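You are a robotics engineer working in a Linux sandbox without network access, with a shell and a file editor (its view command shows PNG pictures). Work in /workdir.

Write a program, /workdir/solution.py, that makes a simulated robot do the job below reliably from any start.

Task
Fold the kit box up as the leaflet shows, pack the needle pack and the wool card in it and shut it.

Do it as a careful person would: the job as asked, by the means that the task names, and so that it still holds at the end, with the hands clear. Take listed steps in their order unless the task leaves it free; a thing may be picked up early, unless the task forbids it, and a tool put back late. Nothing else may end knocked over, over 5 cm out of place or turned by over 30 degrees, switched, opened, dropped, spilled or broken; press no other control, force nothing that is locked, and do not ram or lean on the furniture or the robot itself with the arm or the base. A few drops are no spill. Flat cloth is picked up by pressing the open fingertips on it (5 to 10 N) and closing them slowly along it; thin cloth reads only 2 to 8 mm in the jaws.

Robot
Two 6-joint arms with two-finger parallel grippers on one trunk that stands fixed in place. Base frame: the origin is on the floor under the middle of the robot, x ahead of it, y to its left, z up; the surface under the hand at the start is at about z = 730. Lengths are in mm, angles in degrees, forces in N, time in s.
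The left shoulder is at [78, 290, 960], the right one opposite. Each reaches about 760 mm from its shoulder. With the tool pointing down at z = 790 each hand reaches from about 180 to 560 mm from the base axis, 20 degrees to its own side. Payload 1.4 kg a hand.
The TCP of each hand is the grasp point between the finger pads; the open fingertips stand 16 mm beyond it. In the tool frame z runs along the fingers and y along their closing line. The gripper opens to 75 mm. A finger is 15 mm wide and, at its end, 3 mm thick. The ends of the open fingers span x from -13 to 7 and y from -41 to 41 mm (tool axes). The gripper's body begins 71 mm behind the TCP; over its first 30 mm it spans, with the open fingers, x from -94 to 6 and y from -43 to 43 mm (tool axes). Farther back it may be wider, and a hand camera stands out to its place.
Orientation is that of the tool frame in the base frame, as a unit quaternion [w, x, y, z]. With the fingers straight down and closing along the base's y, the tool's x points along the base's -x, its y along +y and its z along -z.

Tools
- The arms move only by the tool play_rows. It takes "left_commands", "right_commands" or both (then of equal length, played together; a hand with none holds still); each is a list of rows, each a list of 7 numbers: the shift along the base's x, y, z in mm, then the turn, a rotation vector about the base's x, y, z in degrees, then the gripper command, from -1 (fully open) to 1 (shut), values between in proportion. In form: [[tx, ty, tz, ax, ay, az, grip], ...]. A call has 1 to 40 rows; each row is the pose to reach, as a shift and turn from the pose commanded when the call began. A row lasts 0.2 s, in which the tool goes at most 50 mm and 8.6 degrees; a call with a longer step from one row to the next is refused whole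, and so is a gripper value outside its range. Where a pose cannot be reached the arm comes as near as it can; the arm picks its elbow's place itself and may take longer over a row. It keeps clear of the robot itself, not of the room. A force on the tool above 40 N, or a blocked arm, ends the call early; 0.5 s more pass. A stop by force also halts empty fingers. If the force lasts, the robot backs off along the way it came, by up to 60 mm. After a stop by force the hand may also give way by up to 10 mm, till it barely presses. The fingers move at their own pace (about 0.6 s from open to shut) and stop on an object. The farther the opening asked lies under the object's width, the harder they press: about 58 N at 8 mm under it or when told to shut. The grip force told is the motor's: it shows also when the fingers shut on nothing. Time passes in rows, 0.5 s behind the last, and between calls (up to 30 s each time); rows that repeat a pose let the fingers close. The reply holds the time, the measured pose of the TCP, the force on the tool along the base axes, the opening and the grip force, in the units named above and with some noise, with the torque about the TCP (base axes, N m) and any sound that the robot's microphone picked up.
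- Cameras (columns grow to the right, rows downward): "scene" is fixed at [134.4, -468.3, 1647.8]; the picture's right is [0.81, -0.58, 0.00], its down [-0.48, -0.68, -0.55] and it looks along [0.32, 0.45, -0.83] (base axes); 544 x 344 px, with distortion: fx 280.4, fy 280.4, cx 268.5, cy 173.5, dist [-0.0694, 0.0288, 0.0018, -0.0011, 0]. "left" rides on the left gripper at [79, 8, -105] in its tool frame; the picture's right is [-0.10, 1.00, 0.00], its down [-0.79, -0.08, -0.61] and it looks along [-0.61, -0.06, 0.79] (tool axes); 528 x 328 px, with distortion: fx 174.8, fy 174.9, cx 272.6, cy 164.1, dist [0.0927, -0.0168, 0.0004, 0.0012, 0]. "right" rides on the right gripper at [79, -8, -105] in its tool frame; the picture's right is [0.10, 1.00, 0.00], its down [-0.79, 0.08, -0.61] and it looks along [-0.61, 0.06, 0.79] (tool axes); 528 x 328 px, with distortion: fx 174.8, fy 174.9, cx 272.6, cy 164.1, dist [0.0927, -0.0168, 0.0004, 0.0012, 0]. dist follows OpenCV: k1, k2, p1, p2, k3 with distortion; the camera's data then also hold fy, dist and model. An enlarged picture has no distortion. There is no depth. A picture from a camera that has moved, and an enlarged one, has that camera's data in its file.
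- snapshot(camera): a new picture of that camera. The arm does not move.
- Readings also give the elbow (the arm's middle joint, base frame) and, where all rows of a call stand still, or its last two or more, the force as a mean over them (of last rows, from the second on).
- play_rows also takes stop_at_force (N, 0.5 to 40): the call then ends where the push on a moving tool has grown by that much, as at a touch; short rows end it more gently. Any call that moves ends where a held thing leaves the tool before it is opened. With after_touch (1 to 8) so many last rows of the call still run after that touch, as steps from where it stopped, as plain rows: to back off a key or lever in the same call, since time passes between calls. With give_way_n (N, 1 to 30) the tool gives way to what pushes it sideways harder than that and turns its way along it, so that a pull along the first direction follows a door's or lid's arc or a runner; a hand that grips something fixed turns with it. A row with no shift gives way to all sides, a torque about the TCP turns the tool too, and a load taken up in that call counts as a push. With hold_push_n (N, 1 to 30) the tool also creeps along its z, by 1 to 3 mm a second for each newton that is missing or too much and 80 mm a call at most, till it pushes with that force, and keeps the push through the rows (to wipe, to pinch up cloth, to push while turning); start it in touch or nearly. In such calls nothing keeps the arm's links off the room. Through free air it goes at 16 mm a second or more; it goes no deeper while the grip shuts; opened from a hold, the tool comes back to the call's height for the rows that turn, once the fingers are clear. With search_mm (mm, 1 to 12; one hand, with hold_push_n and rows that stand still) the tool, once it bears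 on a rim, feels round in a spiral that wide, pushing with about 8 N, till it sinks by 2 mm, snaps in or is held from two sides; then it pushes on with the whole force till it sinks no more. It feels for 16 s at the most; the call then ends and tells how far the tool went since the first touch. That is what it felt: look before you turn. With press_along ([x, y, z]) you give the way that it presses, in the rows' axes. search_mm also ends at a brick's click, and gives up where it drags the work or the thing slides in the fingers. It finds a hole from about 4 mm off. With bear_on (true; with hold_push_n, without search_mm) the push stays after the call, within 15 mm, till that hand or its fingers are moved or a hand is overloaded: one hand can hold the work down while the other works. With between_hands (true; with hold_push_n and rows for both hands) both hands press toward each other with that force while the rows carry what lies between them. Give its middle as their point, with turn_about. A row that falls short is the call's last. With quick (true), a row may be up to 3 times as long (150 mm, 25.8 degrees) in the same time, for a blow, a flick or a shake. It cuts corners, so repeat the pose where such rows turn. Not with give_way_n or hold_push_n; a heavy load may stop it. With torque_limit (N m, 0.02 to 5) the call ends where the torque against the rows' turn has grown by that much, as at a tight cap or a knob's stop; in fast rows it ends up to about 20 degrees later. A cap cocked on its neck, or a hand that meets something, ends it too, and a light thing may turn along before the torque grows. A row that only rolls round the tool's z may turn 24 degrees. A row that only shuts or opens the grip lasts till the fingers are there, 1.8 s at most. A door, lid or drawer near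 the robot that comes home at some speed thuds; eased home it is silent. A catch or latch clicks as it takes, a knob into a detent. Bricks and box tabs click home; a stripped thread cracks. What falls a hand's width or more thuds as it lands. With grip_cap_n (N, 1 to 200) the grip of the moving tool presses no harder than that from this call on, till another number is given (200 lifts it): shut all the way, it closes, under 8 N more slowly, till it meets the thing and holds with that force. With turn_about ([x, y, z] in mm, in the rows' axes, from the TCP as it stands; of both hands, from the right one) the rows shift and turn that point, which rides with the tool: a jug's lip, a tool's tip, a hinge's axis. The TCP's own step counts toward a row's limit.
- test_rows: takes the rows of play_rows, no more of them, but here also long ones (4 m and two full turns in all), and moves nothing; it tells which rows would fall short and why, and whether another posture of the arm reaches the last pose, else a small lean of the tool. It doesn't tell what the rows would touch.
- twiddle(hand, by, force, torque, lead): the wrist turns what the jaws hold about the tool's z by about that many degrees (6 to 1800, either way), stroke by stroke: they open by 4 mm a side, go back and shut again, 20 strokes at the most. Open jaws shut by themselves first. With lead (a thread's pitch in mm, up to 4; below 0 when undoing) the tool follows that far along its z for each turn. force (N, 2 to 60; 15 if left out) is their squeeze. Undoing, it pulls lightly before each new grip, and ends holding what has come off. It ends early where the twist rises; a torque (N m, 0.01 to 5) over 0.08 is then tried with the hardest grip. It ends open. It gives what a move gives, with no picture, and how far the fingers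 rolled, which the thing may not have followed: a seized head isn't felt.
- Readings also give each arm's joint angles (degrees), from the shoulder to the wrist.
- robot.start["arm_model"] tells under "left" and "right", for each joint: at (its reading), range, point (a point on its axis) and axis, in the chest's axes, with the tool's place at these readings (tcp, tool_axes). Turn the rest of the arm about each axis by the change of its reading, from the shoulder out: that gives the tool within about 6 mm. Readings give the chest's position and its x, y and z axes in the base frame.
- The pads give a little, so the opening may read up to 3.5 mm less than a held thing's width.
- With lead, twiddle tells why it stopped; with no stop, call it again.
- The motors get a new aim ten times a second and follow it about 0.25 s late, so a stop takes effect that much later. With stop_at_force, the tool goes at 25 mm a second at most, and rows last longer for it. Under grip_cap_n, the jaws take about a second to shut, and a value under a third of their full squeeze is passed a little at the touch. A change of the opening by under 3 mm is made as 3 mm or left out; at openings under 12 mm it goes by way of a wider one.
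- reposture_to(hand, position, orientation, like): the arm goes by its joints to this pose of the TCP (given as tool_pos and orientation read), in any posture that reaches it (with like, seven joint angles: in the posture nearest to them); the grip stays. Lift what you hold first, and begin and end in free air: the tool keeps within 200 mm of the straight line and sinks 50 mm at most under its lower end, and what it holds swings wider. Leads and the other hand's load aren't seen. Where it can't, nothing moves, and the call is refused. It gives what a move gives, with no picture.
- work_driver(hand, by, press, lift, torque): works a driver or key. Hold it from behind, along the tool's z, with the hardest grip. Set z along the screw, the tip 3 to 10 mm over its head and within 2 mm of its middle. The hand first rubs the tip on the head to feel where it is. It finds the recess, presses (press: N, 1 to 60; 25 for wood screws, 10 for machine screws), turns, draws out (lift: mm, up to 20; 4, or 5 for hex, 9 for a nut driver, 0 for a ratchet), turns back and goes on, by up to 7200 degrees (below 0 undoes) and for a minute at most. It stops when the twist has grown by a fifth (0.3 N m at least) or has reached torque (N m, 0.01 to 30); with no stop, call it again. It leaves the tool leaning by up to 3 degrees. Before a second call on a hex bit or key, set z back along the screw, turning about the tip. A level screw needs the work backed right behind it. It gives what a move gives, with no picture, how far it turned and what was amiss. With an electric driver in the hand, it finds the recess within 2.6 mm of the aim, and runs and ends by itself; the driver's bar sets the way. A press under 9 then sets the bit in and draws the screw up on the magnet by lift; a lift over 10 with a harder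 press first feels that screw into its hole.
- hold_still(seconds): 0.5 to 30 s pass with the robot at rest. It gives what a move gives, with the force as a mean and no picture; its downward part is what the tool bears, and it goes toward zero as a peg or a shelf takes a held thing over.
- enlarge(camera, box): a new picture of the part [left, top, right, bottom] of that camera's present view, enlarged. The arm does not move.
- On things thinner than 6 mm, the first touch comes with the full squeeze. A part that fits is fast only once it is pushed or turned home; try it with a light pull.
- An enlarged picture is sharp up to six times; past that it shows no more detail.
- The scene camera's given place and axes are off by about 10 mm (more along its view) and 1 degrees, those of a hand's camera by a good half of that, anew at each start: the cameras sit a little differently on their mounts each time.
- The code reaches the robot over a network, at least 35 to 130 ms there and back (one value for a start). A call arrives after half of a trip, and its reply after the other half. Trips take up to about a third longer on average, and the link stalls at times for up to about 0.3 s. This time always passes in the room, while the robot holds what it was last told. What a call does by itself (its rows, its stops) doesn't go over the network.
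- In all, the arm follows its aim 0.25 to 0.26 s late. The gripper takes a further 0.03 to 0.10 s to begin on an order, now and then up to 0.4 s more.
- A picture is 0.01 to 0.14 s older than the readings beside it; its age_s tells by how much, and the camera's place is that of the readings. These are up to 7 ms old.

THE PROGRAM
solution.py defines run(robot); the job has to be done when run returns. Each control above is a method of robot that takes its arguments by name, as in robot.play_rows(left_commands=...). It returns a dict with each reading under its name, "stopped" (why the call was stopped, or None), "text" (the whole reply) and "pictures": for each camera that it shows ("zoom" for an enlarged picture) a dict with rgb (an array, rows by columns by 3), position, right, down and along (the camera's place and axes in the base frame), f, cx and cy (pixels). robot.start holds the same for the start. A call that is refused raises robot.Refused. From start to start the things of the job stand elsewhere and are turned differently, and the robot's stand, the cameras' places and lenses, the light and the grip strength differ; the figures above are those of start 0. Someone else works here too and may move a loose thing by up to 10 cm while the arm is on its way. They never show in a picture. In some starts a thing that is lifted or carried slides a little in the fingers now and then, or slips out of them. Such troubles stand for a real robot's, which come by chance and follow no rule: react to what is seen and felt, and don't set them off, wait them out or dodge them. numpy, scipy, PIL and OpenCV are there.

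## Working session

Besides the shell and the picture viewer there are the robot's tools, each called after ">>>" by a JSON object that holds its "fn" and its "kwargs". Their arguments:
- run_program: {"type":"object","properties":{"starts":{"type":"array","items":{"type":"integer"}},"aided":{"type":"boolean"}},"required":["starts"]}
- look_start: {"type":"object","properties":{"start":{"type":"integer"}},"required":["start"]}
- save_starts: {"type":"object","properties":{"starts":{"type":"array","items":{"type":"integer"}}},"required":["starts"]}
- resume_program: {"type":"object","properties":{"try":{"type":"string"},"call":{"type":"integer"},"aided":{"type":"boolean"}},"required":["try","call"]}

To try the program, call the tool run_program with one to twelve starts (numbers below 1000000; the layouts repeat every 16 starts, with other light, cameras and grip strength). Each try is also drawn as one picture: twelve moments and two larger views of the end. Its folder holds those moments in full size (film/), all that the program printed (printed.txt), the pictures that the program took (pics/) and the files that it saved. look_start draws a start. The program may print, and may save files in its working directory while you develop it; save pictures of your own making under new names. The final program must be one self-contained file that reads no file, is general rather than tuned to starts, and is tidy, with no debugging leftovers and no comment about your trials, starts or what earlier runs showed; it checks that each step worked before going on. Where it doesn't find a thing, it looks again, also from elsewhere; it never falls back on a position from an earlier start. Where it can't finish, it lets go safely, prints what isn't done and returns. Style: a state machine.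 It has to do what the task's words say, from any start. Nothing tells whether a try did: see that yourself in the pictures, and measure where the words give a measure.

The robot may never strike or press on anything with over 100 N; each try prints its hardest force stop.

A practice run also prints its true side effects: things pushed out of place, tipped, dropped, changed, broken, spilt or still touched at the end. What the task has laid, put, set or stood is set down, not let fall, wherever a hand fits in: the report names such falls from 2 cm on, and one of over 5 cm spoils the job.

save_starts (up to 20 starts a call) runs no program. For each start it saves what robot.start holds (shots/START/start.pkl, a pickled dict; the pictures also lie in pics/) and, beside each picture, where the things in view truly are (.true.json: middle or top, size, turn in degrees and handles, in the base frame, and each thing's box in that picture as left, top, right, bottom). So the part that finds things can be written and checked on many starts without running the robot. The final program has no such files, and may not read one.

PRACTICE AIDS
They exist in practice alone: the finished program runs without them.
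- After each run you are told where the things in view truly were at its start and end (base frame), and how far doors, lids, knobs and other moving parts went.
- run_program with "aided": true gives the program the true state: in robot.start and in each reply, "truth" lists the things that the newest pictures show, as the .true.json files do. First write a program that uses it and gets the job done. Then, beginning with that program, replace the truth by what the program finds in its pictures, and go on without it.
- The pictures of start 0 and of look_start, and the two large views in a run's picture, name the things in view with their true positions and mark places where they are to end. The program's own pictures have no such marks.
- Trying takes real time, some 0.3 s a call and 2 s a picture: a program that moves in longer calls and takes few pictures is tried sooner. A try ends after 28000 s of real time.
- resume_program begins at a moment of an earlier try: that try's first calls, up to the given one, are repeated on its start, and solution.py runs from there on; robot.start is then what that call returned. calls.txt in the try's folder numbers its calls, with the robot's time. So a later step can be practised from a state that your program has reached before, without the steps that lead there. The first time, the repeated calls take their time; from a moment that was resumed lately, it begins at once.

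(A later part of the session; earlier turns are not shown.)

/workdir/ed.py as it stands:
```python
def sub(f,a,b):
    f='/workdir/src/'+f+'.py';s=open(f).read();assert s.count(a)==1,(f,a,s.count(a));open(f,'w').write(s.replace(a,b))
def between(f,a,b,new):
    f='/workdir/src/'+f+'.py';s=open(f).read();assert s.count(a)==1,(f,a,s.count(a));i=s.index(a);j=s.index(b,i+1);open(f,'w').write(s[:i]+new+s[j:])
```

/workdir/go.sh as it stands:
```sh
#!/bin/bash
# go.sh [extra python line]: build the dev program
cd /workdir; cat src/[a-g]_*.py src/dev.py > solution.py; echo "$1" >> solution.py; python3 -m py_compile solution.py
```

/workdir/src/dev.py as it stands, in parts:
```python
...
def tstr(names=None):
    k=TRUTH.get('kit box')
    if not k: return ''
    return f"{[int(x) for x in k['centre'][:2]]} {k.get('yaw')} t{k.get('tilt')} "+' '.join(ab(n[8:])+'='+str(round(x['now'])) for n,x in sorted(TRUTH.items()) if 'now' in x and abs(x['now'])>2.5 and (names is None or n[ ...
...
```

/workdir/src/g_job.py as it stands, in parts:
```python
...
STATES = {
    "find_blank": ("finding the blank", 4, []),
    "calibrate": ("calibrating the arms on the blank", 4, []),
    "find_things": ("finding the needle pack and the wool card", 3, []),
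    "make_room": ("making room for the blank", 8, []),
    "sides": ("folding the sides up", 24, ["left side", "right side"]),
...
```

```bash
cd /workdir && cat src/a_geom.py src/c_box.py src/dev.py
```

```text
"""Fold the kit box, pack the needle pack and the wool card in it, and shut it.

The hand cameras are first calibrated on the flat blank. From then on a hinged model of the box is laid into their
pictures after every fold, and a state machine picks the next step from the measured crease angles. The joints are
soft, so forces are exerted by commanding the arm beyond its aim by what the joints give.
"""
import copy
import re
from collections import Counter, namedtuple
from functools import cached_property
from itertools import product

import cv2
import numpy as np
from scipy.linalg import block_diag
from scipy.ndimage import map_coordinates
from scipy.optimize import least_squares
from scipy.spatial.distance import cdist
from scipy.spatial.transform import Rotation

X, Y, Z = np.eye(3)
TABLE = 730.0
HANDS = ("left", "right")


class Trouble(Exception):
    """A step cannot be done or has not worked."""


# ---------------------------------------------------------------- geometry

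def vec(*values):
    return np.array(values, float)


def unit(v):
    return np.asarray(v, float) / np.linalg.norm(v)


def turn(rotvec):
    """Rotation matrix of a rotation vector in degrees."""
    x, y, z = np.radians(rotvec)
    angle = np.sqrt(x * x + y * y + z * z)
    if angle < 1e-12:
        return np.eye(3)
    k = np.array([[0, -z, y], [z, 0, -x], [-y, x, 0]]) / angle
    return np.eye(3) + np.sin(angle) * k + (1 - np.cos(angle)) * k @ k


def rotvec(R):
    return np.degrees(Rotation.from_matrix(R).as_rotvec())


def tool_axes(along, camera_side):
    """Tool orientation with the fingers along one direction and the camera's side toward another."""
    z = unit(along)
    x = unit(camera_side - z * (camera_side @ z))
    return np.column_stack([x, np.cross(z, x), z])


def cosd(angle):
    return np.cos(np.radians(angle))


def sind(angle):
    return np.sin(np.radians(angle))


def asind(value):
    return np.degrees(np.arcsin(np.clip(value, -1, 1)))


def heading(angle):
    return vec(np.cos(np.radians(angle)), np.sin(np.radians(angle)), 0)


def bearing(v):
    return np.degrees(np.arctan2(v[1], v[0]))


def wrapped(angle):
    return (angle + 180) % 360 - 180


# ---------------------------------------------------------------- arm kinematics

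JOINT_RANGE = vec([-148, 173], [-88, 118], [2, 175], [-88, 88], [2, 178], [-118, 118])
UPPER_ARM, FOREARM, FOREARM_BEND, WRIST_LINK = 264.0, 252.24, 13.76, 73.5
WRIST_IN_TOOL = vec(-44, 0, -166.5)
STIFFNESS = vec(70, 68, 68, 9.6, 9.6, 9.6)          # N m per radian
FRICTION_LAG = vec(0.15, 0.65, 0.55, 0.4, 0.38, 0.35)  # degrees
BASE_PLAY = 0.13                                   # degrees, in the first joint


def other(hand):
    return HANDS[1 - HANDS.index(hand)]


def arm_foot(hand):
    return vec(60, 300 if hand == "left" else -300, 960)


def joint_room(q):
    return min(np.min(q - JOINT_RANGE[:, 0]), np.min(JOINT_RANGE[:, 1] - q))


def forward(hand, q):
    """Tool pose and the points shoulder, elbow, first and second wrist joint."""
    sign = -1 if hand == "left" else 1
    out = heading(sign * q[0])

    def link(angle):
        return out * np.sin(np.radians(angle)) + Z * np.cos(np.radians(angle))

    pitch = q[1] + q[2] + q[3]
    shoulder = arm_foot(hand) + 20 * out
    elbow = shoulder + UPPER_ARM * link(q[1])
    wrist = elbow + FOREARM * link(q[1] + q[2] - FOREARM_BEND)
    centre = wrist + WRIST_LINK * link(pitch)
    axis = link(pitch - 90)
    R = np.column_stack([-axis, vec(-out[1], out[0], 0), link(pitch)])
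    R = turn(axis * sign * (90 - q[4])) @ R @ turn(Z * sign * q[5])
    return centre - R @ WRIST_IN_TOOL, R, (shoulder, elbow, wrist, centre)


def inverse(hand, p, R):
    """Joint angles for a tool pose, and the room left to the nearest limit (degrees or mm)."""
    sign = -1 if hand == "left" else 1
    centre = p + R @ WRIST_IN_TOOL - arm_foot(hand)
    swing = bearing(centre)
    out = heading(swing)

    def link(angle):
        return out * np.sin(np.radians(angle)) + Z * np.cos(np.radians(angle))

    z = R[:, 2]
    pitch = np.degrees(np.arctan2(z @ out, z[2])) % 360
    wrist = centre - WRIST_LINK * link(pitch) - 20 * out
    reach = np.linalg.norm(wrist)
    bend = np.arccos(np.clip((reach ** 2 - UPPER_ARM ** 2 - FOREARM ** 2) / (2 * UPPER_ARM * FOREARM), -1, 1))
    q2 = np.degrees(np.arctan2(wrist @ out, wrist[2])
                    - np.arctan2(FOREARM * np.sin(bend), UPPER_ARM + FOREARM * np.cos(bend)))
    q3 = np.degrees(bend) + FOREARM_BEND
    axis = link(pitch - 90)
    side = np.degrees(np.arctan2(np.cross(link(pitch), z) @ axis, link(pitch) @ z))
    roll = (turn(axis * side) @ np.column_stack([-axis, vec(-out[1], out[0], 0), link(pitch)])).T @ R
    q = vec(sign * swing, q2, q3, pitch - q2 - q3, 90 - sign * side,
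            sign * np.degrees(np.arctan2(roll[1, 0], roll[0, 0])))
    return q, min(joint_room(q), UPPER_ARM + FOREARM - reach)


def give(hand, q, point, force):
    """How far the joints give (degrees) when a point of the tool exerts a force."""
    sign = -1 if hand == "left" else 1
    p, R, (shoulder, elbow, wrist, centre) = forward(hand, q)
    level = heading(sign * q[0] + 90)
    axes = vec(sign * Z, level, level, level, sign * np.cross(level, unit(centre - wrist)), sign * R[:, 2])
    levers = p + R @ point - vec(arm_foot(hand), shoulder, elbow, wrist, centre, centre)
    return np.degrees((axes * np.cross(levers, force)).sum(1) / 1000 / STIFFNESS)


HAND_CAMERA = vec(79, 0, -105)
FINGER_BALLS = vec((0, 2, 10, 7), (-10, 4, -12, 16), (-14, 10, -48, 22), (-50, 10, -48, 22), (-72, 3, -60, 24))
PALM_BALLS = vec((-18, 25, -86, 30), (-18, -25, -86, 30), (-70, 25, -86, 32), (-70, -25, -86, 32),
                 (-44, 0, -125, 38), (*HAND_CAMERA, 25), (40, 0, -100, 12))


def cover(p, R, points, width):
    """Balls (x, y, z, radius) that cover a hand and, with the last five, its wrist and forearm."""
    finger = FINGER_BALLS + (0, width / 2, 0, 0)
    balls = np.vstack([finger, finger * (1, -1, 1, 1), PALM_BALLS])
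    balls[:, :3] = p + balls[:, :3] @ R.T
    _, elbow, wrist, centre = points
    return np.vstack([balls, (*centre, 70), (*wrist, 68), *[(*(wrist + (elbow - wrist) * t), 50) for t in (0.3, 0.6, 1)]])


def bulk(hand, aim):
    return cover(aim.tcp, aim.R, forward(hand, inverse(hand, aim.tcp, aim.R)[0])[2], aim.width)


def gap(one, two):
    return np.min(cdist(one[:, :3], two[:, :3]) - one[:, 3:] - two[:, 3])


def trunk_gap(hand, balls):
    """How far an arm keeps from the trunk's beam and from its own shoulder."""
    beam = np.hypot(np.maximum(balls[:, 0] - 165, 0), np.maximum(abs(balls[:, 2] - 815) - 27, 0))
    return min(np.min(beam - np.minimum(balls[:, 3], 48)), gap(balls[:-5], vec((*(arm_foot(hand) - 15 * Z), 68))))


def read_pose(reply, hand):
    w, x, y, z = reply[hand + "_orientation"]
    return vec(*reply[hand + "_tool_pos"]), Rotation.from_quat([x, y, z, w]).as_matrix()


# ---------------------------------------------------------------- the box

CARD = 3.0


def mirrored(outline):
    return [(-u, v) for u, v in outline[::-1]]


_SIDE = [(86.5, -73.4), (137.5, -73.4), (137.5, 73.4), (86.5, 73.4)]
_FRONT_EAR = [(89.8, -132.3), (126, -132.3), (135.7, -113), (135.7, -73.4), (89.8, -73.4)]
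_BACK_EAR = [(90, 73.4), (136, 73.4), (136, 111.3), (125.7, 131), (90, 131)]
_WING = [(82, 133.5), (83.3, 133.5), (91.3, 135.4), (99.5, 141), (107.6, 150.4), (116.6, 163.8), (125.3, 180.3),
         (125.6, 246.6), (82, 263.4)]
_INNER = [(30, -182), (32, -184.9), (63.5, -184.9), (65, -182), (80.5, -182), (83.8, -134.5)]

# name: parent, a point on the crease, the way out from the crease, outline; all on the flat blank,
# with u across it and v toward the lid
PANELS = {
    "floor": (None, (0, 0), (0, 1), [(-86.5, -76.5), (86.5, -76.5), (86.5, 76.5), (-86.5, 76.5)]),
    "left side": ("floor", (-86.5, 0), (-1, 0), mirrored(_SIDE)),
    "right side": ("floor", (86.5, 0), (1, 0), _SIDE),
    "left front ear": ("left side", (-113, -73.4), (0, -1), mirrored(_FRONT_EAR)),
    "right front ear": ("right side", (113, -73.4), (0, -1), _FRONT_EAR),
    "left back ear": ("left side", (-113, 73.4), (0, 1), mirrored(_BACK_EAR)),
    "right back ear": ("right side", (113, 73.4), (0, 1), _BACK_EAR),
    "front wall": ("floor", (0, -76.5), (0, -1), [(-88.2, -127.5), (88.2, -127.5), (88.2, -76.5), (-88.2, -76.5)]),
    "wall top": ("front wall", (0, -127.5), (0, -1),
                 [(-84.2, -134.5), (84.2, -134.5), (84.2, -127.5), (-84.2, -127.5)]),
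    "inner wall": ("wall top", (0, -134.5), (0, -1), _INNER + mirrored(_INNER)),
    "back wall": ("floor", (0, 76.5), (0, 1), [(-86.5, 76.5), (86.5, 76.5), (86.5, 127.5), (-86.5, 127.5)]),
    "lid": ("back wall", (0, 127.5), (0, 1), [(-83.3, 127.5), (83.3, 127.5), (83.3, 270.5), (-83.3, 270.5)]),
    "left lid wing": ("lid", (-82, 213), (-1, 0), mirrored(_WING)),
    "right lid wing": ("lid", (82, 213), (1, 0), _WING),
    "lid flap": ("lid", (0, 270.5), (0, 1), [(-77.4, 270.5), (77.4, 270.5), (66, 312.5), (-66, 312.5)]),
}
CREASES = list(PANELS)[1:]
FRONT = ["front wall", "wall top", "inner wall"]
LOCKED = dict(zip(FRONT, (90, 85, 95)))


def _rim():
    """Points round every panel: panel number, place, and the outward normal, on the flat blank."""
    rows = []
    for index, (_, _, _, outline) in enumerate(PANELS.values()):
        corners = vec(*outline)
        sense = np.sign(cv2.contourArea(corners.astype("f4"), True))
        for a, b in zip(corners, np.roll(corners, -1, 0)):
            count, (du, dv) = int(np.linalg.norm(b - a) / 5) + 1, unit(b - a) * sense
            rows += [(index, *(a + (b - a) * i / count), 0, dv * (i > 0), -du * (i > 0), 0) for i in range(count)]
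    rows = vec(*rows)
    return rows[:, 0].astype(int), rows[:, 1:4], rows[:, 4:]


def _faces():
    """Points across every panel: panel number and place on the flat blank."""
    rows = vec(*[(index, u, v, 0) for index, (_, _, _, outline) in enumerate(PANELS.values())
                 for u in range(-132, 133, 12) for v in range(-180, 313, 12)
                 if cv2.pointPolygonTest(np.float32(outline), (u, v), False) > 0])
    return rows[:, 0].astype(int), rows[:, 1:]


RIM_PANEL, RIM, RIM_NORMAL = _rim()
FACE_PANEL, FACE = _faces()


def springback(peak):
    """The angle at which a crease comes to rest after it was bent to a peak."""
    return max(0.0, 0.62 * (peak - 12))


class Crease:
    """A crease in space: a point on it, the way its flap would lie unfolded, and its parent's inner normal."""

    def __init__(self, point, out, up, length, angle):
        self.point, self.out, self.up, self.length, self.angle = point, out, up, length, angle

    def radial(self, angle):
        return self.out * cosd(angle) + self.up * sind(angle)

    def normal(self, angle):
        return self.up * cosd(angle) - self.out * sind(angle)

    def at(self, angle, radius):
        return self.point + radius * self.radial(angle)

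    def face(self, angle, radius):
        """A point on the outer face of the flap."""
        return self.at(angle, radius) - CARD / 2 * self.normal(angle)


class Box:
    """Where the blank lies and how far each crease is folded."""

    def __init__(self, x, y, yaw, angles=None):
        self.x, self.y, self.yaw = x, y, yaw
        self.angles = dict(angles or {name: 0.0 for name in CREASES})

    def but(self, angles):
        return Box(self.x, self.y, self.yaw, {**self.angles, **angles})

    @property
    def back(self):
        return heading(self.yaw + 90)

    @property
    def away(self):
        return heading(self.yaw) * np.sign(cosd(self.yaw))

    def pair(self, part):
        """The names of the two panels of a kind, the one farther from the robot first."""
        return [f"{side} {part}" for side in (("right", "left") if cosd(self.yaw) > 0 else ("left", "right"))]

    def toward(self, goal, share):
        return Box(self.x + (goal.x - self.x) * share, self.y + (goal.y - self.y) * share,
                   self.yaw + wrapped(goal.yaw - self.yaw) * share, self.angles)

    def place(self, away, back, up=0.0):
        """A point counted from the floor's middle: away from the robot, toward the lid, and up from the table."""
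        return vec(self.x, self.y, TABLE + up) + away * self.away + back * self.back

    @cached_property
    def frames(self):
        """For each panel the turn and shift that take flat blank points (u, v, 0) into the base frame."""
        frames = {}
        for name, (parent, point, (du, dv), _) in PANELS.items():
            if parent is None:
                frames[name] = turn(Z * self.yaw), vec(self.x, self.y, TABLE + CARD / 2)
                continue
            R, t = frames[parent]
            fold, pivot = turn(vec(dv, -du, 0) * self.angles[name]), vec(*point, 0)
            frames[name] = R @ fold, t + R @ (pivot - fold @ pivot)
        return frames

    def placed(self, panels, points):
        R, t = (np.array(part)[panels] for part in zip(*self.frames.values()))
        return np.einsum("nij,nj->ni", R, points) + t

    @cached_property
    def rim(self):
        """The rim points in space, their outward normals, and the normals of their panels."""
        points = self.placed(RIM_PANEL, RIM)
        return points, self.placed(RIM_PANEL, RIM + RIM_NORMAL) - points, self.placed(RIM_PANEL, RIM + Z) - points

    @cached_property
    def cloud(self):
        """Points all over the card."""
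        return np.vstack([self.rim[0], self.placed(FACE_PANEL, FACE)])

    @cached_property
    def standing(self):
        """The points of the card that stand above the table."""
        return self.cloud[self.cloud[:, 2] > TABLE + 12]

    def middle(self, name):
        return self.rim[0][RIM_PANEL == list(PANELS).index(name)].mean(0)

    def crease(self, name, shift=(0, 0, 0)):
        parent, point, out, outline = PANELS[name]
        R, t = self.frames[parent]
        length = 47.5 if name == "inner wall" else max((vec(*corner) - point) @ out for corner in outline)
        return Crease(t + R @ vec(*point, 0) + shift, R @ vec(*out, 0), R[:, 2], length, self.angles[name])

    def flap(self, name, shift=(0, 0, 0)):
        """A level crease, with its flap's angle counted from the table."""
        crease, out = self.crease(name, shift), turn(Z * self.yaw) @ vec(*PANELS[name][2], 0)
        radial = crease.radial(crease.angle)
        slope = (np.degrees(np.arctan2(radial[2], radial @ out)) + 30) % 360 - 30
        return Crease(crease.point, out, Z, crease.length, slope)


# ================================================================ DEV ONLY
import pickle,os,glob,time as _time,traceback,sys as _sys
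from PIL import Image
np.set_printoptions(precision=1,suppress=True,linewidth=220)
MOCK=os.getcwd().startswith('/tmp/mk')
_LOG=open('log.txt','w');_V=open('calls_log.txt','w')
def log(*a): print(*a,file=_LOG,flush=True);print(*a,file=_V,flush=True)
def vlog(*a): print(*a,file=_V,flush=True)
def things(r):
    t=r.get('truth') or [];t=t['things'] if isinstance(t,dict) else t
    return {x['name']:x for x in t}
def ab(n): return ''.join(w[0] for w in n.split())
TRUTH={}
def tstr(names=None):
    k=TRUTH.get('kit box')
    if not k: return ''
    return f"{[int(x) for x in k['centre'][:2]]} {k.get('yaw')} t{k.get('tilt')} "+' '.join(ab(n[8:])+'='+str(round(x['now'])) for n,x in sorted(TRUTH.items()) if 'now' in x and abs(x['now'])>2.5 and (names is None or n[8:] in names))
_take=Body.take
def take(s,r):
    s.calls=getattr(s,'calls',0)+1;s.now=r.get('time_s');s.last=r
    TRUTH.update(things(r))
    odd=[l for l in r['text'].split('\n') if l and not l.startswith(('time_s','left_','right_','chest ','left joints allow','right joints allow','taken','stops so far','stopped','picture'))]
    out=_take(s,r)
    st=[f for f in traceback.extract_stack() if f.name not in('take','play','move','move_both','<listcomp>','w','grip','wait','work')];where='/'.join(f.name for f in st[-2:])+':'+str(st[-1].lineno)
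    if (odd or r.get('stopped')) : (vlog if 'left the tool' in str(r.get('stopped')) else log)('  NOTE',where,(r.get('stopped') or '')[11:(160 if 'limit' in str(r.get('stopped')) else 70)],*[o[:110] for o in odd])
    if s.box and not MOCK:
        B=turn(Z*s.box.yaw);h=[h for h in HANDS if np.linalg.norm(s.arms[h].place()[:2]-(s.box.x,s.box.y))<380 and s.arms[h].place()[2]<920]
        vlog(f'   #{s.calls}',where,*[f"{x[0]}{(s.arms[x].place(s.arms[x].aim.point)-s.box.place(0,0))@B} m{s.arms[x].miss()[0]@B} w{s.arms[x].width:.0f} F{np.linalg.norm(r[x+'_force']):.0f}" for x in h],'|',tstr(STATES[s.state][2]+['wall top'] or None))
    return out
Body.take=take
_picture=Mover.picture
class Spy:
    def __init__(s,r): s.r=r
    def __getattr__(s,n): return getattr(s.r,n)
    def snapshot(s,**k):
        s.shot=s.r.snapshot(**k);TRUTH.update(things(s.shot));return s.shot
def picture(s,hand):
    v=_picture(s,hand);s.calls+=1
    if not MOCK: pickle.dump({'pic':s.robot.shot['pictures'][hand],'truth':dict(TRUTH),'hand':hand,'box':s.box and (s.box.x,s.box.y,s.box.yaw,s.box.angles),'other':s.balls(other(hand)),'arms':{h:dict(vars(a),aim=None) for h,a in s.arms.items()}},open(f'p{s.calls:04d}.pkl','wb'))
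    return v
Mover.picture=picture
def wrap(cls,name,after):
    f=getattr(cls,name)
    def w(s,*a,**k):
        c=getattr(s,'calls',0);r=f(s,*a,**k);after(s,r,c,*a,**k);return r
    setattr(cls,name,w)
def after_look(s,r,c,hand,folded=(),touched=()):
    b=s.box;k=TRUTH.get('kit box');T=lambda n:TRUTH.get('kit box '+n,{}).get('now',np.nan)
    e=f"err{vec(b.x-k['centre'][0],b.y-k['centre'][1],wrapped(b.yaw-k['yaw']))}" if k and not MOCK else ''
    log(f'  see {hand[0]} ({b.x:.0f},{b.y:.0f},{b.yaw:.0f})',e,*[f"{ab(n)}={b.angles[n]:.0f}"+(f"/{T(n):.0f}" if e else '') for n in(*folded,*touched)],f'q{FIT.share:.2f}/{FIT.count}/{len(FIT.views)}')
wrap(Mover,'look',after_look)
def keep_fit(s,*a,**k):
    global FIT;FIT=s
wrap(Fit,'refine',keep_fit)
wrap(Folder,'plan_stroke',lambda s,r,c,name,*a:log(f"  stroke {ab(name)} {r[0][0]} cam{(r[1].side@(s.box.back+s.box.away)):+.0f} tilt{r[1].tilt} roll{r[1].roll:.0f} d{r[1].foot:.0f} peak{r[1].peak:.0f} N{min(-s.arms[r[0]].bearable(x)[2] for x in r[1].way):.0f} room{s.arms[r[0]].room(r[1].way):.0f}"))
wrap(Folder,'slide',lambda s,r,c,g:log(f'  slide to ({g.x:.0f},{g.y:.0f},{g.yaw:.0f})'))
for _n in('sweep_side','fold_ear','pull_front','bend_wall_top','lock_front','lift_lid','sweep_lid','shut_lid'): wrap(Folder,_n,lambda s,r,c,*a,_n=_n:log(' ',_n,f'#{c}-{s.calls}'))
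if MOCK: wrap(Folder,'press_wall_top',lambda s,*a:setattr(s,'clicks',2))
def after_locate(s,r,c,name,hints):
    t=TRUTH.get(name);log('  found',name,r.place[:2],round(r.heading),t and vec(*(r.place[:2]-t['centre'][:2]),(r.heading-t['yaw']+90)%180-90),f'calls {s.calls-c}')
wrap(Job,'locate',after_locate)
wrap(Job,'plan_shove',lambda s,r,c,name,l:log('  shove',name,r and (r[0],r[2])))
wrap(Job,'plan_transfer',lambda s,r,c,name,p:log('  transfer',name,r[0],r[1].R[:,2]*10))
wrap(Job,'lies_inside',lambda s,r,c,name:log('  inside',name,r,TRUTH.get(name)and(TRUTH[name]['centre'],TRUTH[name]['yaw'],TRUTH[name]['tilt'])))
_solve=Calibration.solve
def solve(s):
    m=_solve(s)
    if len(s.apexes)==2: log('  calib',len(m),m)
    return m
Calibration.solve=solve
wrap(Job,'calibrate',lambda s,r,c:log('  edge',s.table_edge,'far',round(s.far_limit),r,vec(s.box.x,s.box.y,s.box.yaw),tstr()))
def plain(o):
    if isinstance(o,(Aim,Arm,Box,View)): return ('OBJ',type(o).__name__,{k:plain(v) for k,v in vars(o).items() if k not in('frames','rim','cloud','standing','rgb','light','tint','things','table','card')})
    if isinstance(o,Patch): return ('PATCH',tuple(o))
    if type(o) is dict: return {k:plain(v) for k,v in o.items()}
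    return o
def unplain(o):
    if type(o) is tuple and len(o) and isinstance(o[0],str):
        if o[0]=='PATCH': return Patch(*o[1])
        x=globals()[o[1]].__new__(globals()[o[1]]);vars(x).update(unplain(o[2]));return x
    if type(o) is dict: return {k:unplain(v) for k,v in o.items()}
    return o
class Stop(BaseException): pass
STOP_AT=None;MAXV={};CHANGE=lambda s:None
def state_hook(name):
    f=getattr(Job,name)
    def w(s):
        if s.visits[name]==1: log(f'== {name} #{getattr(s,"calls",0)} t={getattr(s,"now",0)} real={_time.time()-T0:.0f}',tstr())
        if name not in('find_blank','calibrate','find_things','make_room') and not MOCK:
            pickle.dump((plain({k:v for k,v in vars(s).items() if k not in('robot','calibration','survey','last')}),dict(TRUTH)),open(f'st_{s.now:.1f}.pkl','wb'));vlog('STATE',name,s.calls,s.now)
        if name==STOP_AT or s.visits[name]>MAXV.get(name,99): raise Stop
        try: return f(s)
        except Exception as e:
            log('  TROUBLE',repr(e),[f'{x.name}:{x.lineno}' for x in traceback.extract_tb(e.__traceback__)][1:]);raise
    setattr(Job,name,w)
for _n in STATES: state_hook(_n)
T0=_time.time()
def run(robot):
    global JOB
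    JOB=job=Job(Spy(robot));TRUTH.update(things(robot.start));t=robot.start['time_s']
    if t>0:
        for f in sorted([f for f in glob.glob('/workdir/runs/*/st_*.pkl') if abs(float(f.split('st_')[-1][:-4])-t)<1.5],key=lambda f:(round(abs(float(f.split('st_')[-1][:-4])-t),1),f)):
            d,T=pickle.load(open(f,'rb'));d=unplain(d)
            if max(np.linalg.norm(d['arms'][h].reading[0]-robot.start[h+'_tool_pos']) for h in HANDS)<2: break
        else: raise RuntimeError(f'no state for {t}')
        vars(job).update(d);TRUTH.update(T);job.visits.clear();log('resumed',f)
        for h in HANDS: job.framing[h].arm=job.arms[h];vars(job.arms[h]).setdefault('unsure',False)
        CHANGE(job)
    try: job.run()
    except Stop: pass
    log('END',job.state,f'#{job.calls} t={job.now} real={_time.time()-T0:.0f}',tstr(),*[(TRUTH[n]['centre'],TRUTH[n]['yaw']) for n in THINGS if n in TRUTH and not MOCK])
```

```bash
cd /workdir && cat src/d_see.py
```

```text
# ---------------------------------------------------------------- seeing

FINGER = vec((7, 0, 17), (-7, 0, 17), (7, 4, 17), (-7, 4, 17), (-58, 0, -28), (-58, 14, -28), (7, 28, -48),
             (-62, 28, -48), (7, 0, -72), (-95, 0, -72), (-95, 30, -72), (7, 30, -72))
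PALM = vec(*product((7, -95), (60, -60), (-66, -100)))
APEXES = vec((5.5, -39.6, 15.5), (5.5, 39.6, 15.5))
CAMERA_DOUBT = (1.0, 0.25)   # mm and degrees, once the arms are calibrated
EDGE_NOISE = 3.0             # variance of an edge point, in pixels squared

# length, width and height of each thing, and the length of its coloured part
THINGS = {"wool card": (110, 51, 18, 86), "needle pack": (135, 36, 20, 135)}
Patch = namedtuple("Patch", "place heading area cut whole")


def behind(balls, origin, rays):
    """Which rays from a point meet one of these balls."""
    centres = balls[:, :3] - origin
    along = np.maximum(rays / np.linalg.norm(rays, axis=-1, keepdims=True) @ centres.T, 0)
    return ((centres ** 2).sum(1) - along ** 2 < balls[:, 3] ** 2).any(-1)


class View:
    """A picture of a hand camera, freed of distortion, with the arm's reading at that moment."""

    def __init__(self, arm, picture, other_arm):
        self.arm, self.q, self.play = arm, arm.q, arm.play
        p, R = arm.reading
        self.mount = (R.T @ (picture["position"] - p),
                      R.T @ np.column_stack([picture[axis] for axis in ("right", "down", "along")]))
        self.f, self.centre = picture["f"], vec(picture["cx"], picture["cy"])
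        given, plain = (vec((self.f, 0, self.centre[0]), (0, fy, self.centre[1]), (0, 0, 1))
                        for fy in (picture.get("fy", self.f), self.f))
        source = cv2.GaussianBlur(picture["rgb"].astype("f4"), (0, 0), 0.6)
        maps = cv2.initUndistortRectifyMap(given, vec(*picture.get("dist", np.zeros(5))), None, plain,
                                           source.shape[1::-1], cv2.CV_32FC1)
        rgb = cv2.remap(source, *maps, cv2.INTER_LINEAR, borderValue=(np.nan,) * 3)
        hidden = np.isnan(rgb[..., 0]).astype("u1")
        finger = FINGER + (0, arm.width / 2, 0)
        for part in (finger, finger * (1, -1, 1), PALM):
            cv2.fillConvexPoly(hidden, cv2.convexHull(self.pixels(part, self.mounted(arm.errors)).astype("i4")), 1)
        self.free = cv2.dilate(hidden, np.ones((7, 7)), borderValue=1) == 0
        camera = self.camera()
        rays = self.rays(np.dstack(np.indices(hidden.shape)[::-1]), camera)
        self.open = self.free & ~behind(other_arm, camera[0], rays)
        self.rgb = np.nan_to_num(rgb) + 3
        self.sort_colours()

    def sort_colours(self):
        """Balance the colours on the white table, and mark what is table, card, wool and needle pack."""
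        light = self.rgb.mean(2)
        grey = self.open & (np.ptp(self.rgb, axis=2) < 0.3 * light) & (light > 0.5 * np.percentile(light, 95))
        white = np.full(3, 200.0)
        if grey.sum() > 500:
            warmth = (self.rgb[..., 0] - self.rgb[..., 2]) / (3 * light)
            white = np.median(self.rgb[grey & (warmth < np.percentile(warmth[grey], 12) + 0.04)], axis=0)
        red, green, blue = np.moveaxis(self.rgb / white, 2, 0)
        self.light = (red + green + blue) / 3
        self.tint = (red - blue) / (3 * self.light)
        self.table = self.open & (self.light > 0.45) & (abs(self.tint) < 0.055)
        self.card = self.open & (self.light > 0.2) & (self.tint > 0.08) & (1 - blue / green > 0.8 * (1 - green / red))
        self.things = {"wool card": self.open & (red > 0.2) & (green < 0.42 * red) & (blue > green),
                       "needle pack": self.open & (green > 0.2) & (self.tint < -0.06) & (green > 1.14 * red)}

    def imagined(self, aim):
        """This view as it would be framed from another pose."""
        view = copy.copy(self)
        view.q, view.play = self.arm.joints(aim)[0], 0
        return view

    def mounted(self, errors):
        return self.mount[0] + errors[12:15], turn(errors[15:]) @ self.mount[1]

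    def camera(self, errors=None):
        """The camera's place and axes in the base frame."""
        errors = self.arm.errors if errors is None else errors
        (p, R), (place, axes) = self.arm.true_pose(self.q, self.play, errors), self.mounted(errors)
        return p + R @ place, R @ axes

    def pixels(self, points, camera):
        local = (points - camera[0]) @ camera[1]
        return local[..., :2] / np.maximum(local[..., 2:], 3) * self.f + self.centre

    def rays(self, pixels, camera):
        return (pixels - self.centre) / self.f @ camera[1][:, :2].T + camera[1][:, 2]

    def on_plane(self, pixels, height, camera):
        rays = self.rays(pixels, camera)
        return camera[0] + rays * (height - camera[0][2]) / np.minimum(rays[..., 2:], -0.05)

    @staticmethod
    def sample(image, pixels, order=0):
        return map_coordinates(image, [pixels[..., 1], pixels[..., 0]], order=order)

    def drawn(self, box, camera, scale=1):
        """Where the box would show in this picture."""
        points, _, normals = box.rim
        image = np.zeros([scale * n for n in self.open.shape], "u1")
        for face in (-CARD / 2, CARD / 2):
            corners = (((self.pixels(points + face * normals, camera) + 0.5) * scale - 0.5) * 8).astype("i4")
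            for outline in np.split(corners, np.flatnonzero(np.diff(RIM_PANEL)) + 1):
                cv2.fillPoly(image, [outline], 1, shift=3)
        return image.view(bool)

    def mismatch(self, box, camera):
        drawn = self.drawn(box, camera)
        return np.count_nonzero(drawn & self.table) - np.count_nonzero(drawn & self.card)

    def outline(self, box, camera):
        """The rim points that would show against the table: their numbers, places, pixels and normals."""
        points, outward, normals = box.rim
        along = np.cross(normals, outward)
        across = np.cross(along, points - camera[0])
        across *= np.sign((across * outward).sum(1))[:, None]
        points = points + CARD / 2 * np.sign((across * normals).sum(1))[:, None] * normals
        at = self.pixels(points, camera)
        normal = (self.pixels(points + along, camera) - at)[:, ::-1] * (1, -1)
        normal *= np.sign((normal * (self.pixels(points + 1e-2 * across, camera) - at)).sum(1))[:, None]
        normal /= np.linalg.norm(normal, axis=1)[:, None] + 1e-9
        drawn, seen = self.drawn(box, camera, 3), outward.any(1) & ((points - camera[0]) @ camera[1][:, 2] > 20)
        for step in (1, 2.5, 4):
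            seen &= ~self.sample(drawn, (at + step * normal + 0.5) * 3 - 0.5)
        for step in (-3, 3):
            seen &= self.sample(self.free, at + step * normal)
        return np.flatnonzero(seen), points[seen], at[seen], normal[seen]

    def edges(self, at, normal, reach):
        """How far along its normal the card's edge lies from each pixel (nan if none), and which can be judged."""
        steps = np.arange(-reach - 1.5, reach + 1.6, 0.5)
        line = at[:, None] + steps[:, None] * normal[:, None]
        tint, light = self.sample(self.tint, line, 1), self.sample(self.light * self.open, line, 1)
        drop = (tint[:, :-4] - tint[:, 4:]) * (light[:, 4:] > 0.33) * (light[:, :-4] > 0.12)
        best = drop[:, 1:-1].argmax(1) + 1
        before, peak, after = (drop[np.arange(len(best)), best + i] for i in (-1, 0, 1))
        offset = steps[best + 2] + 0.25 * (before - after) / np.minimum(before - 2 * peak + after, -1e-6)
        offset[(peak < 0.025) | (abs(offset) > reach + 0.5)] = np.nan
        return offset, self.sample(self.table | self.card, at + 3.5 * normal) & self.sample(self.open, at - 3 * normal)

    def slopes(self, points, at, normal, camera, rates):
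        """How outline pixels move along their normals with the box's unknowns, and with the camera's pose."""
        rays = points - camera[0]
        gradient = np.column_stack([self.f * normal, ((self.centre - at) * normal).sum(1)]) @ camera[1].T
        gradient /= (rays @ camera[1][:, 2])[:, None]
        return np.einsum("knj,nj->nk", rates, gradient), -np.hstack([gradient, np.radians(np.cross(rays, gradient))])

    def find(self, name, level=TABLE):
        """The patches of a thing's colour that lie on the table or on the card."""
        _, width, height, length = THINGS[name]
        camera, patches = self.camera(), []
        mask = cv2.morphologyEx(self.things[name].astype("u1"), cv2.MORPH_CLOSE, np.ones((5, 5)))
        for contour in cv2.findContours(mask, cv2.RETR_EXTERNAL, cv2.CHAIN_APPROX_SIMPLE)[0]:
            hull = cv2.convexHull(contour)
            if cv2.contourArea(hull) < 40:
                continue
            blob = cv2.fillConvexPoly(np.zeros_like(mask), hull, 1)
            ring = cv2.dilate(blob, np.ones((9, 9))) > blob
            foot, top = (cv2.convexHull(self.on_plane(hull[:, 0], z, camera)[:, :2].astype("f4"))
                         for z in (level, level + height))
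            area, shape = cv2.intersectConvexConvex(foot, top)
            if 300 < area < 1.6 * length * width and np.mean((self.table | self.card)[ring]) > 0.3:
                middle, size, angle = cv2.minAreaRect(shape)
                cut = self.open[ring].mean() < 0.97
                whole = not cut and abs(max(size) - length) < 16 and height - 6 < min(size) < width + 12
                patches.append(Patch(vec(*middle, level), angle + 90 * (size[1] > size[0]), area, cut, whole))
        return [patch for patch in patches if patch.place[0] < 800 and abs(patch.place[1]) < 750]


class Fit:
    """The box laid into views. Unknowns: the box's place, crease angles, and a shift and turn of each camera."""

    def __init__(self, views, box, creases=(), place=(10, 10, 4), camera=CAMERA_DOUBT):
        self.views, self.prior, self.names = views, box, list(creases)
        self.cameras = [view.camera() for view in views]
        self.size = 3 + len(self.names)
        self.spread = vec(*place, *[creases[name] for name in self.names], *np.repeat(camera * len(views), 3))
        self.values = np.zeros(len(self.spread))
        self.covariance = np.diag(self.spread[:self.size] ** 2)
        self.share, self.count = 0.0, 0

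    def model(self, values):
        old = self.prior
        angles = {name: old.angles[name] + value for name, value in zip(self.names, values[3:])}
        return (Box(*(vec(old.x, old.y, old.yaw) + values[:3]), {**old.angles, **angles}),
                [(place + change[:3], turn(change[3:]) @ axes)
                 for (place, axes), change in zip(self.cameras, values[self.size:].reshape(-1, 6))])

    @property
    def box(self):
        return self.model(self.values)[0]

    def rates(self):
        """How the rim points move with each unknown of the box."""
        steps = 0.01 * np.eye(len(self.values))[:self.size]
        return (vec(*[self.model(self.values + step)[0].rim[0] for step in steps]) - self.box.rim[0]) / 0.01

    def cost(self, values):
        box, cameras = self.model(values)
        return (sum(view.mismatch(box, camera) for view, camera in zip(self.views, cameras))
                + 8 * np.sum((values / self.spread) ** 2))

    def search(self, steps=(1, 0.5, 0.25)):
        """Match areas: scan each doubtful crease, then creep downhill in steps that are shares of each spread."""
        axes, best = np.diag(self.spread), self.cost(self.values)
        for share in steps:
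            for sweep in range(12):
                start = best
                for i in np.flatnonzero(self.spread >= 3):
                    scan = 3 <= i < self.size and self.spread[i] > 10 and share == 1 and sweep < 2
                    trials = [self.values + move * axes[i]
                              for move in (np.linspace(-5, 2.5, 31) if scan else (-share, share))]
                    costs = [self.cost(trial) for trial in trials]
                    if min(costs) < best:
                        best, self.values = min(costs), trials[np.argmin(costs)]
                if best > start - 3:
                    break
        return self

    def refine(self, reaches=(8, 5, 3, 2, 2)):
        """Match edges. Notes the share of the outline that was found, and the doubt that is left."""
        stiffness = np.diag(EDGE_NOISE / self.spread ** 2)
        for reach in reaches:
            (box, cameras), rates, parts = self.model(self.values), self.rates(), []
            for view, camera in zip(self.views, cameras):
                index, points, at, normal = view.outline(box, camera)
                offset, clear = view.edges(at, normal, reach)
                parts.append([part[clear]
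                              for part in (-offset, *view.slopes(points, at, normal, camera, rates[:, index]))])
            misses, by_box, by_camera = zip(*parts)
            miss, slopes = np.concatenate(misses), np.hstack([np.vstack(by_box), block_diag(*by_camera)])
            for _ in range(4):
                weight = np.nan_to_num(1 / (1 + (miss / max(0.6, reach / 4)) ** 2))
                normal = slopes.T @ (slopes * weight[:, None]) + stiffness
                step = -np.linalg.solve(normal, slopes.T @ np.nan_to_num(weight * miss) + stiffness @ self.values)
                self.values += step
                miss = miss + slopes @ step
        self.count = np.count_nonzero(abs(miss) < 1.2)
        self.share = self.count / max(len(miss), 1)
        self.covariance = EDGE_NOISE * np.linalg.inv(normal)[:self.size, :self.size]
        return self

    def foresee(self, views, other_arm, table_edge):
        """For each imagined view: the doubt that it would leave, and how much of the outline it would show."""
        box, rates, results = self.box, self.rates(), []
        known = block_diag(np.linalg.inv(self.covariance), np.diag(np.repeat(CAMERA_DOUBT, 3) ** -2))
        for view in views:
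            camera = view.camera()
            index, points, at, normal = view.outline(box, camera)
            clear = view.on_plane(at + 4 * normal, TABLE, camera)[:, 0] > table_edge
            clear &= ~behind(other_arm, camera[0], points - camera[0])
            slopes = np.hstack(view.slopes(points, at, normal, camera, rates[:, index]))[clear]
            variances = np.diag(np.linalg.inv(known + slopes.T @ slopes / EDGE_NOISE))
            results.append((np.sqrt(variances[:self.size]), clear.sum()))
        return results


CELL = 5.0
GRID = np.dstack([*np.meshgrid(np.arange(100, 900, CELL), np.arange(-700, 700, CELL), indexing="ij"),
                  np.full((160, 280), TABLE)])


def from_above(views, kind):
    """In how many views each cell of the table's plane shows as table, as card, or at all (open)."""
    return sum(view.sample(getattr(view, kind), view.pixels(GRID, view.camera())).astype("f4") for view in views)


def find_blank(views):
    """The place and turn at which the flat blank best covers the card that is seen."""
    evidence, finds = from_above(views, "card") - from_above(views, "table"), []
    for yaw in range(-180, 180, 6):
        shape = np.zeros((151, 151), "u1")
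        for *_, outline in PANELS.values():
            corners = vec(*outline) @ turn(Z * yaw)[:2, :2].T / CELL + 75
            cv2.fillPoly(shape, [corners[:, ::-1].round().astype("i4")], 1)
        weights = 1.6 * shape - 0.6 * cv2.dilate(shape, np.ones((15, 15)))
        score = cv2.filter2D(evidence, -1, weights.astype("f4"), borderType=cv2.BORDER_CONSTANT)
        finds.append((score.max(), *GRID.reshape(-1, 3)[score.argmax(), :2], yaw))
    return Box(*max(finds)[1:])


def find_table_edge(views, box):
    """The x at which the white table begins. Where that does not show, as far as the flat blank reaches."""
    blank = cv2.convexHull(((box.cloud[:, 1::-1] - GRID[0, 0, 1::-1]) / CELL).astype("i4"))
    bare = (abs(GRID[..., 1]) < 320) & (cv2.fillConvexPoly(np.zeros(GRID.shape[:2], "u1"), blank, 1) == 0)
    white, seen = (np.convolve((from_above(views, kind) * bare).sum(1), np.ones(5), "valid")
                   for kind in ("table", "open"))
    xs = GRID[5:-4, 0, 0]
    step = (white[5:] / (seen[5:] + 50) - (white[:-5] + 50) / (seen[:-5] + 50)) * (xs < box.x - 80)
    return xs[step.argmax()] if step.max() > 0.25 else box.cloud[:, 0].min()


def find_apexes(views):
    """The pixels of the two dark fingertips, which alone stay put in all views of one camera."""
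    still, finds, zoom = np.median([view.rgb.max(2) for view in views], axis=0), [], 8
    for u, v in views[0].pixels(APEXES, views[0].mount).astype(int) - 25:
        window = still[v:v + 55, u:u + 51]
        level = 0.45 * np.percentile(window, 5) + 0.55 * np.median(window[:12])
        dark = cv2.resize(window, None, fx=zoom, fy=zoom, interpolation=cv2.INTER_CUBIC) < level
        _, labels, stats, _ = cv2.connectedComponentsWithStats(dark.astype("u1"))
        rows, columns = np.nonzero(labels == 1 + np.argmax(stats[1:, cv2.CC_STAT_AREA]))
        finds.append((u + (columns[rows < rows.min() + 1.5 * zoom].mean() + 0.5) / zoom - 0.5,
                      v + rows.min() / zoom - 0.5))
    return vec(*finds)


class Calibration:
    """Both arms' errors and the blank's place, from the camera poses that pictures of the flat blank tell."""

    SPREAD = np.tile(np.repeat((2, 2, 8, 1, 6, 0.7), 3), 2)

    def __init__(self, arms, box):
        self.arms, self.box, self.sightings, self.apexes = arms, box, [], {}

    def add(self, view):
        """Note where the camera is on the blank. False if the blank does not show well."""
        fit = Fit([view], self.box, place=(0.01,) * 3, camera=(10, 3)).search().refine()
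        if fit.share < 0.85 or fit.count < 110:
            return False
        (place, axes), (R, t) = fit.model(fit.values)[1][0], self.box.frames["floor"]
        self.sightings.append((view, R.T @ (place - t), R.T @ axes))
        return True

    def misses(self, values):
        errors, (R, t) = dict(zip(HANDS, values[3:].reshape(2, 18))), Box(*values[:3]).frames["floor"]
        parts = []
        for view, on_blank, turned in self.sightings:
            place, axes = view.camera(errors[view.arm.hand])
            parts += [place + 250 * axes[:, 2] - t - R @ (on_blank + 250 * turned[:, 2]),
                      4 * rotvec(axes @ (R @ turned).T)]
        for hand, (view, found) in self.apexes.items():
            parts.append(5 * (view.pixels(APEXES, view.mounted(errors[hand])) - found).ravel())
        return np.concatenate([*parts, values[3:] / self.SPREAD])

    def solve(self):
        """Update the arms and the blank. Gives the miss of each sighting, in mm."""
        start = np.concatenate([(self.box.x, self.box.y, self.box.yaw), *[self.arms[hand].errors for hand in HANDS]])
        result = least_squares(self.misses, start, loss="soft_l1", f_scale=2, x_scale="jac", max_nfev=15)
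        self.box = Box(*result.x[:3])
        for hand, errors in zip(HANDS, result.x[3:].reshape(2, 18)):
            self.arms[hand].errors = errors
            self.arms[hand].rest()
        return np.linalg.norm(result.fun[:6 * len(self.sightings)].reshape(-1, 6), axis=1)
```

```bash
cd /workdir && ./go.sh && grep STATE runs/078*/calls_log.txt | tail -5
```

```text
STATE back_wall 924 1754.4
STATE back_wall 949 1811.4
STATE back_wall 967 1865.5
STATE pack 967 1865.5
```

>>> {"fn": "resume_program", "kwargs": {"try": "078_start15", "call": 967, "aided": true}}

```text
start 15: the program crashed; ended at 2038 s after 89 calls; force stops 0; side effects: none; picture: runs/079_start15/film.png
truly, at the start (base frame, mm): kit box middle [443.0, 50.0, 731.0], turned -23.0 degrees; needle pack middle [490.0, -221.0, 740.0], turned -45.0 degrees; kit box inside top [443.0, 52.0, 733.0], turned -23.0 degrees; wool card middle [515.0, 435.0, 739.0], turned -1.0 degrees; kit box left back ear middle [379.0, 187.0, 731.0], turned to 0.0 degrees (shut 90.0, open 0.0); kit box left lid wing middle [427.0, 276.0, 731.0], turned to 0.0 degrees (shut 90.0, open 0.0); kit box back wall middle [482.0, 144.0, 731.0], turned to -0.0 degrees (shut 90.0, open 0.0); kit box left side middle [339.0, 93.0, 731.0], turned to -0.0 degrees (shut 90.0, open 0.0); kit box lid middle [520.0, 234.0, 731.0], turned to 0.0 degrees (shut 90.0, open 0.0); kit box left front ear middle [300.0, -1.0, 731.0], turned to -0.0 degrees (shut 90.0, open 0.0); kit box inner wall middle [381.0, -97.0, 731.0], turned to -0.0 degrees (shut 90.0, open 0.0); kit box wall top middle [392.0, -71.0, 731.0], turned to -0.0 degrees (shut 90.0, open 0.0); kit box front wall middle [403.0, -44.0, 731.0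], turned to -0.0 degrees (shut 90.0, open 0.0); kit box lid flap middle [556.0, 319.0, 731.0], turned to 0.0 degrees (shut 90.0, open 0.0); kit box right back ear middle [585.0, 100.0, 731.0], turned to 0.0 degrees (shut 90.0, open 0.0); kit box right lid wing middle [615.0, 197.0, 731.0], turned to 0.0 degrees (shut 90.0, open 0.0)
truly, at the end (base frame, mm): kit box middle [409.0, -39.0, 731.0], turned 2.0 degrees; needle pack middle [406.0, -2.0, 743.0], turned 3.0 degrees; kit box inside top [409.0, -37.0, 733.0], turned 2.0 degrees; wool card middle [410.0, -56.0, 742.0], turned 4.0 degrees; thread reel middle [577.0, -490.0, 751.0], turned -90.0 degrees; yellow t-shirt middle [465.0, -760.0, 732.0], its own corners (two of the hem, then the upper outer ends) [[283.0, -895.0, 732.0], [283.0, -626.0, 735.0], [553.0, -551.0, 733.0], [553.0, -969.0, 733.0]], the middle of its top edge [626.0, -760.0, 732.0], 100% lying open; kit box left front ear middle [355.0, -114.0, 757.0], turned to 89.6 degrees (shut 90.0, open 0.0); kit box wall top middle [412.0, -112.0, 783.0], turned to 80.8 degrees (shut 90.0, open 0.0); kit box front wall middle [412.0, -115.0, 757.0], turned to 89.5 degrees (shut 90.0, open 0.0)
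truly, parts that move: kit box left back ear turns from 90 (shut) to 0 (open) degrees: 0 at the start, 0 to 90.8 on the way, 89.5 at the end; kit box left lid wing turns from 90 (shut) to 0 (open) degrees: 0 at the start, 0 to 92 on the way, 89.9 at the end; kit box back wall turns from 90 (shut) to 0 (open) degrees: -0 at the start, -0.1 to 90.5 on the way, 87.7 at the end; kit box left side turns from 90 (shut) to 0 (open) degrees: -0 at the start, -0 to 89.7 on the way, 89.7 at the end; kit box lid turns from 90 (shut) to 0 (open) degrees: 0 at the start, -1.2 to 94.9 on the way, 94.9 at the end; kit box left front ear turns from 90 (shut) to 0 (open) degrees: -0 at the start, -0 to 89.8 on the way, 89.6 at the end; kit box inner wall turns from 90 (shut) to 0 (open) degrees: -0 at the start, -0 to 98.6 on the way, 98.3 at the end; kit box wall top turns from 90 (shut) to 0 (open) degrees: -0 at the start, -0 to 80.8 on the way, 80.8 at the end
Traceback (most recent call last):
  File "solution.py", line 2053, in run
    try: job.run()
         ~~~~~~~^^
  File "solution.py", line 1605, in run
    self.stand_clear()
    ~~~~~~~~~~~~~~~~^^
  File "solution.py", line 1619, in stand_clear
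    self.park(hand)
    ~~~~~~~~~^^^^^^
  File "solution.py", line 1037, in park
    self.travel(hand, aim, yielding=True)
    ~~~~~~~~~~~^^^^^^^^^^^^^^^^^^^^^^^^^^
  File "solution.py", line 1028, in travel
    self.move(hand, *way, aim, stride=40, swing=7.5)
    ~~~~~~~~~^^^^^^^^^^^^^^^^^^^^^^^^^^^^^^^^^^^^^^^
  File "solution.py", line 360, in move
    self.move_both({hand: aims}, **options)
    ~~~~~~~~~~~~~~^^^^^^^^^^^^^^^^^^^^^^^^^
  File "solution.py", line 369, in move_both
    self.play({hand: [path[min(i, len(path) - 1)] for i in range(first, min(first + 20, count))]
    ~~~~~~~~~^^^^^^^^^^^^^^^^^^^^^^^^^^^^^^^^^^^^^^^^^^^^^^^^^^^^^^^^^^^^^^^^^^^^^^^^^^^^^^^^^^^
  File "solution.py", line 388, in play
    reply = self.take(self.robot.play_rows(**rows, **options))
  File "solution.py", line 1972, in take
    vlog(f'   #{s.calls}',where,*[f"{x[0]}{(s.arms[x].place(s.arms[x].aim.point)-s.box.place(0,0))@B} m{s.arms[x].miss()[0]@B} w{s.arms[x].width:.0f} F{np.linalg.norm(r[x+'_force']):.0f}" for x in h],'|',tstr(STATES[s.state][2]+['wall top'] or None))
                                                                                                                                                                                                                 ~~~~~~^^^^^^^^^
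KeyError: None
```

```bash
cd /workdir && cat runs/079*/log.txt; python3 - <<'E'
from ed import *
sub('dev',"tstr(STATES[s.state][2]+['wall top'] or None)","tstr(STATES[s.state or 'shut'][2]+['wall top'] or None)")
E
```

```text
resumed /workdir/runs/078_start15/st_1865.5.pkl
== pack #967 t=1865.5 real=55 [412, -46] 2.0 t0 bw=41 fw=90 iw=99 lbe=91 lfe=90 llw=90 ls=89 lf=74 rbe=91 rfe=90 rlw=92 rs=89 wt=80
  found wool card [504.2 441.2] 0 [-10.8   6.2   1.2] calls 3
  transfer wool card left [ 1.7  0.  -9.8]
  see l (410,-43,3) err[-2.3  2.8  1.4] q0.99/135/1
  inside wool card True ([413.0, -61.0, 742.0], 3.0, 0)
  found needle pack [ 489.6 -297.9] 136 [-0.4  2.1  0.7] calls 2
  transfer needle pack right [ 1.2 -1.2 -9.8]
  see r (410,-42,3) err[-2.5  4.   1. ] q0.98/171/1
  inside needle pack False ([577.0, -289.0, 740.0], -44.0, 0)
  found needle pack [ 577.9 -284.9] 137 [0.9 4.1 0.7] calls 2
  transfer needle pack right [ 2.5 -2.3 -9.4]
  see r (410,-42,3) err[-2.4  3.7  0.8] q0.98/173/1
  inside needle pack True ([410.0, -10.0, 743.0], 3.0, 0)
== shut #1022 t=1974.7 real=107 [412, -46] 2.0 t0 bw=41 fw=90 iw=99 lbe=91 lfe=90 llw=90 ls=89 lf=74 rbe=91 rfe=90 rlw=92 rs=89 wt=80
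  shut_lid #1022-1049
  see r (407,-35,3) err[-1.7  4.   0.9] bw=87/88 l=93/95 q0.99/378/2
```

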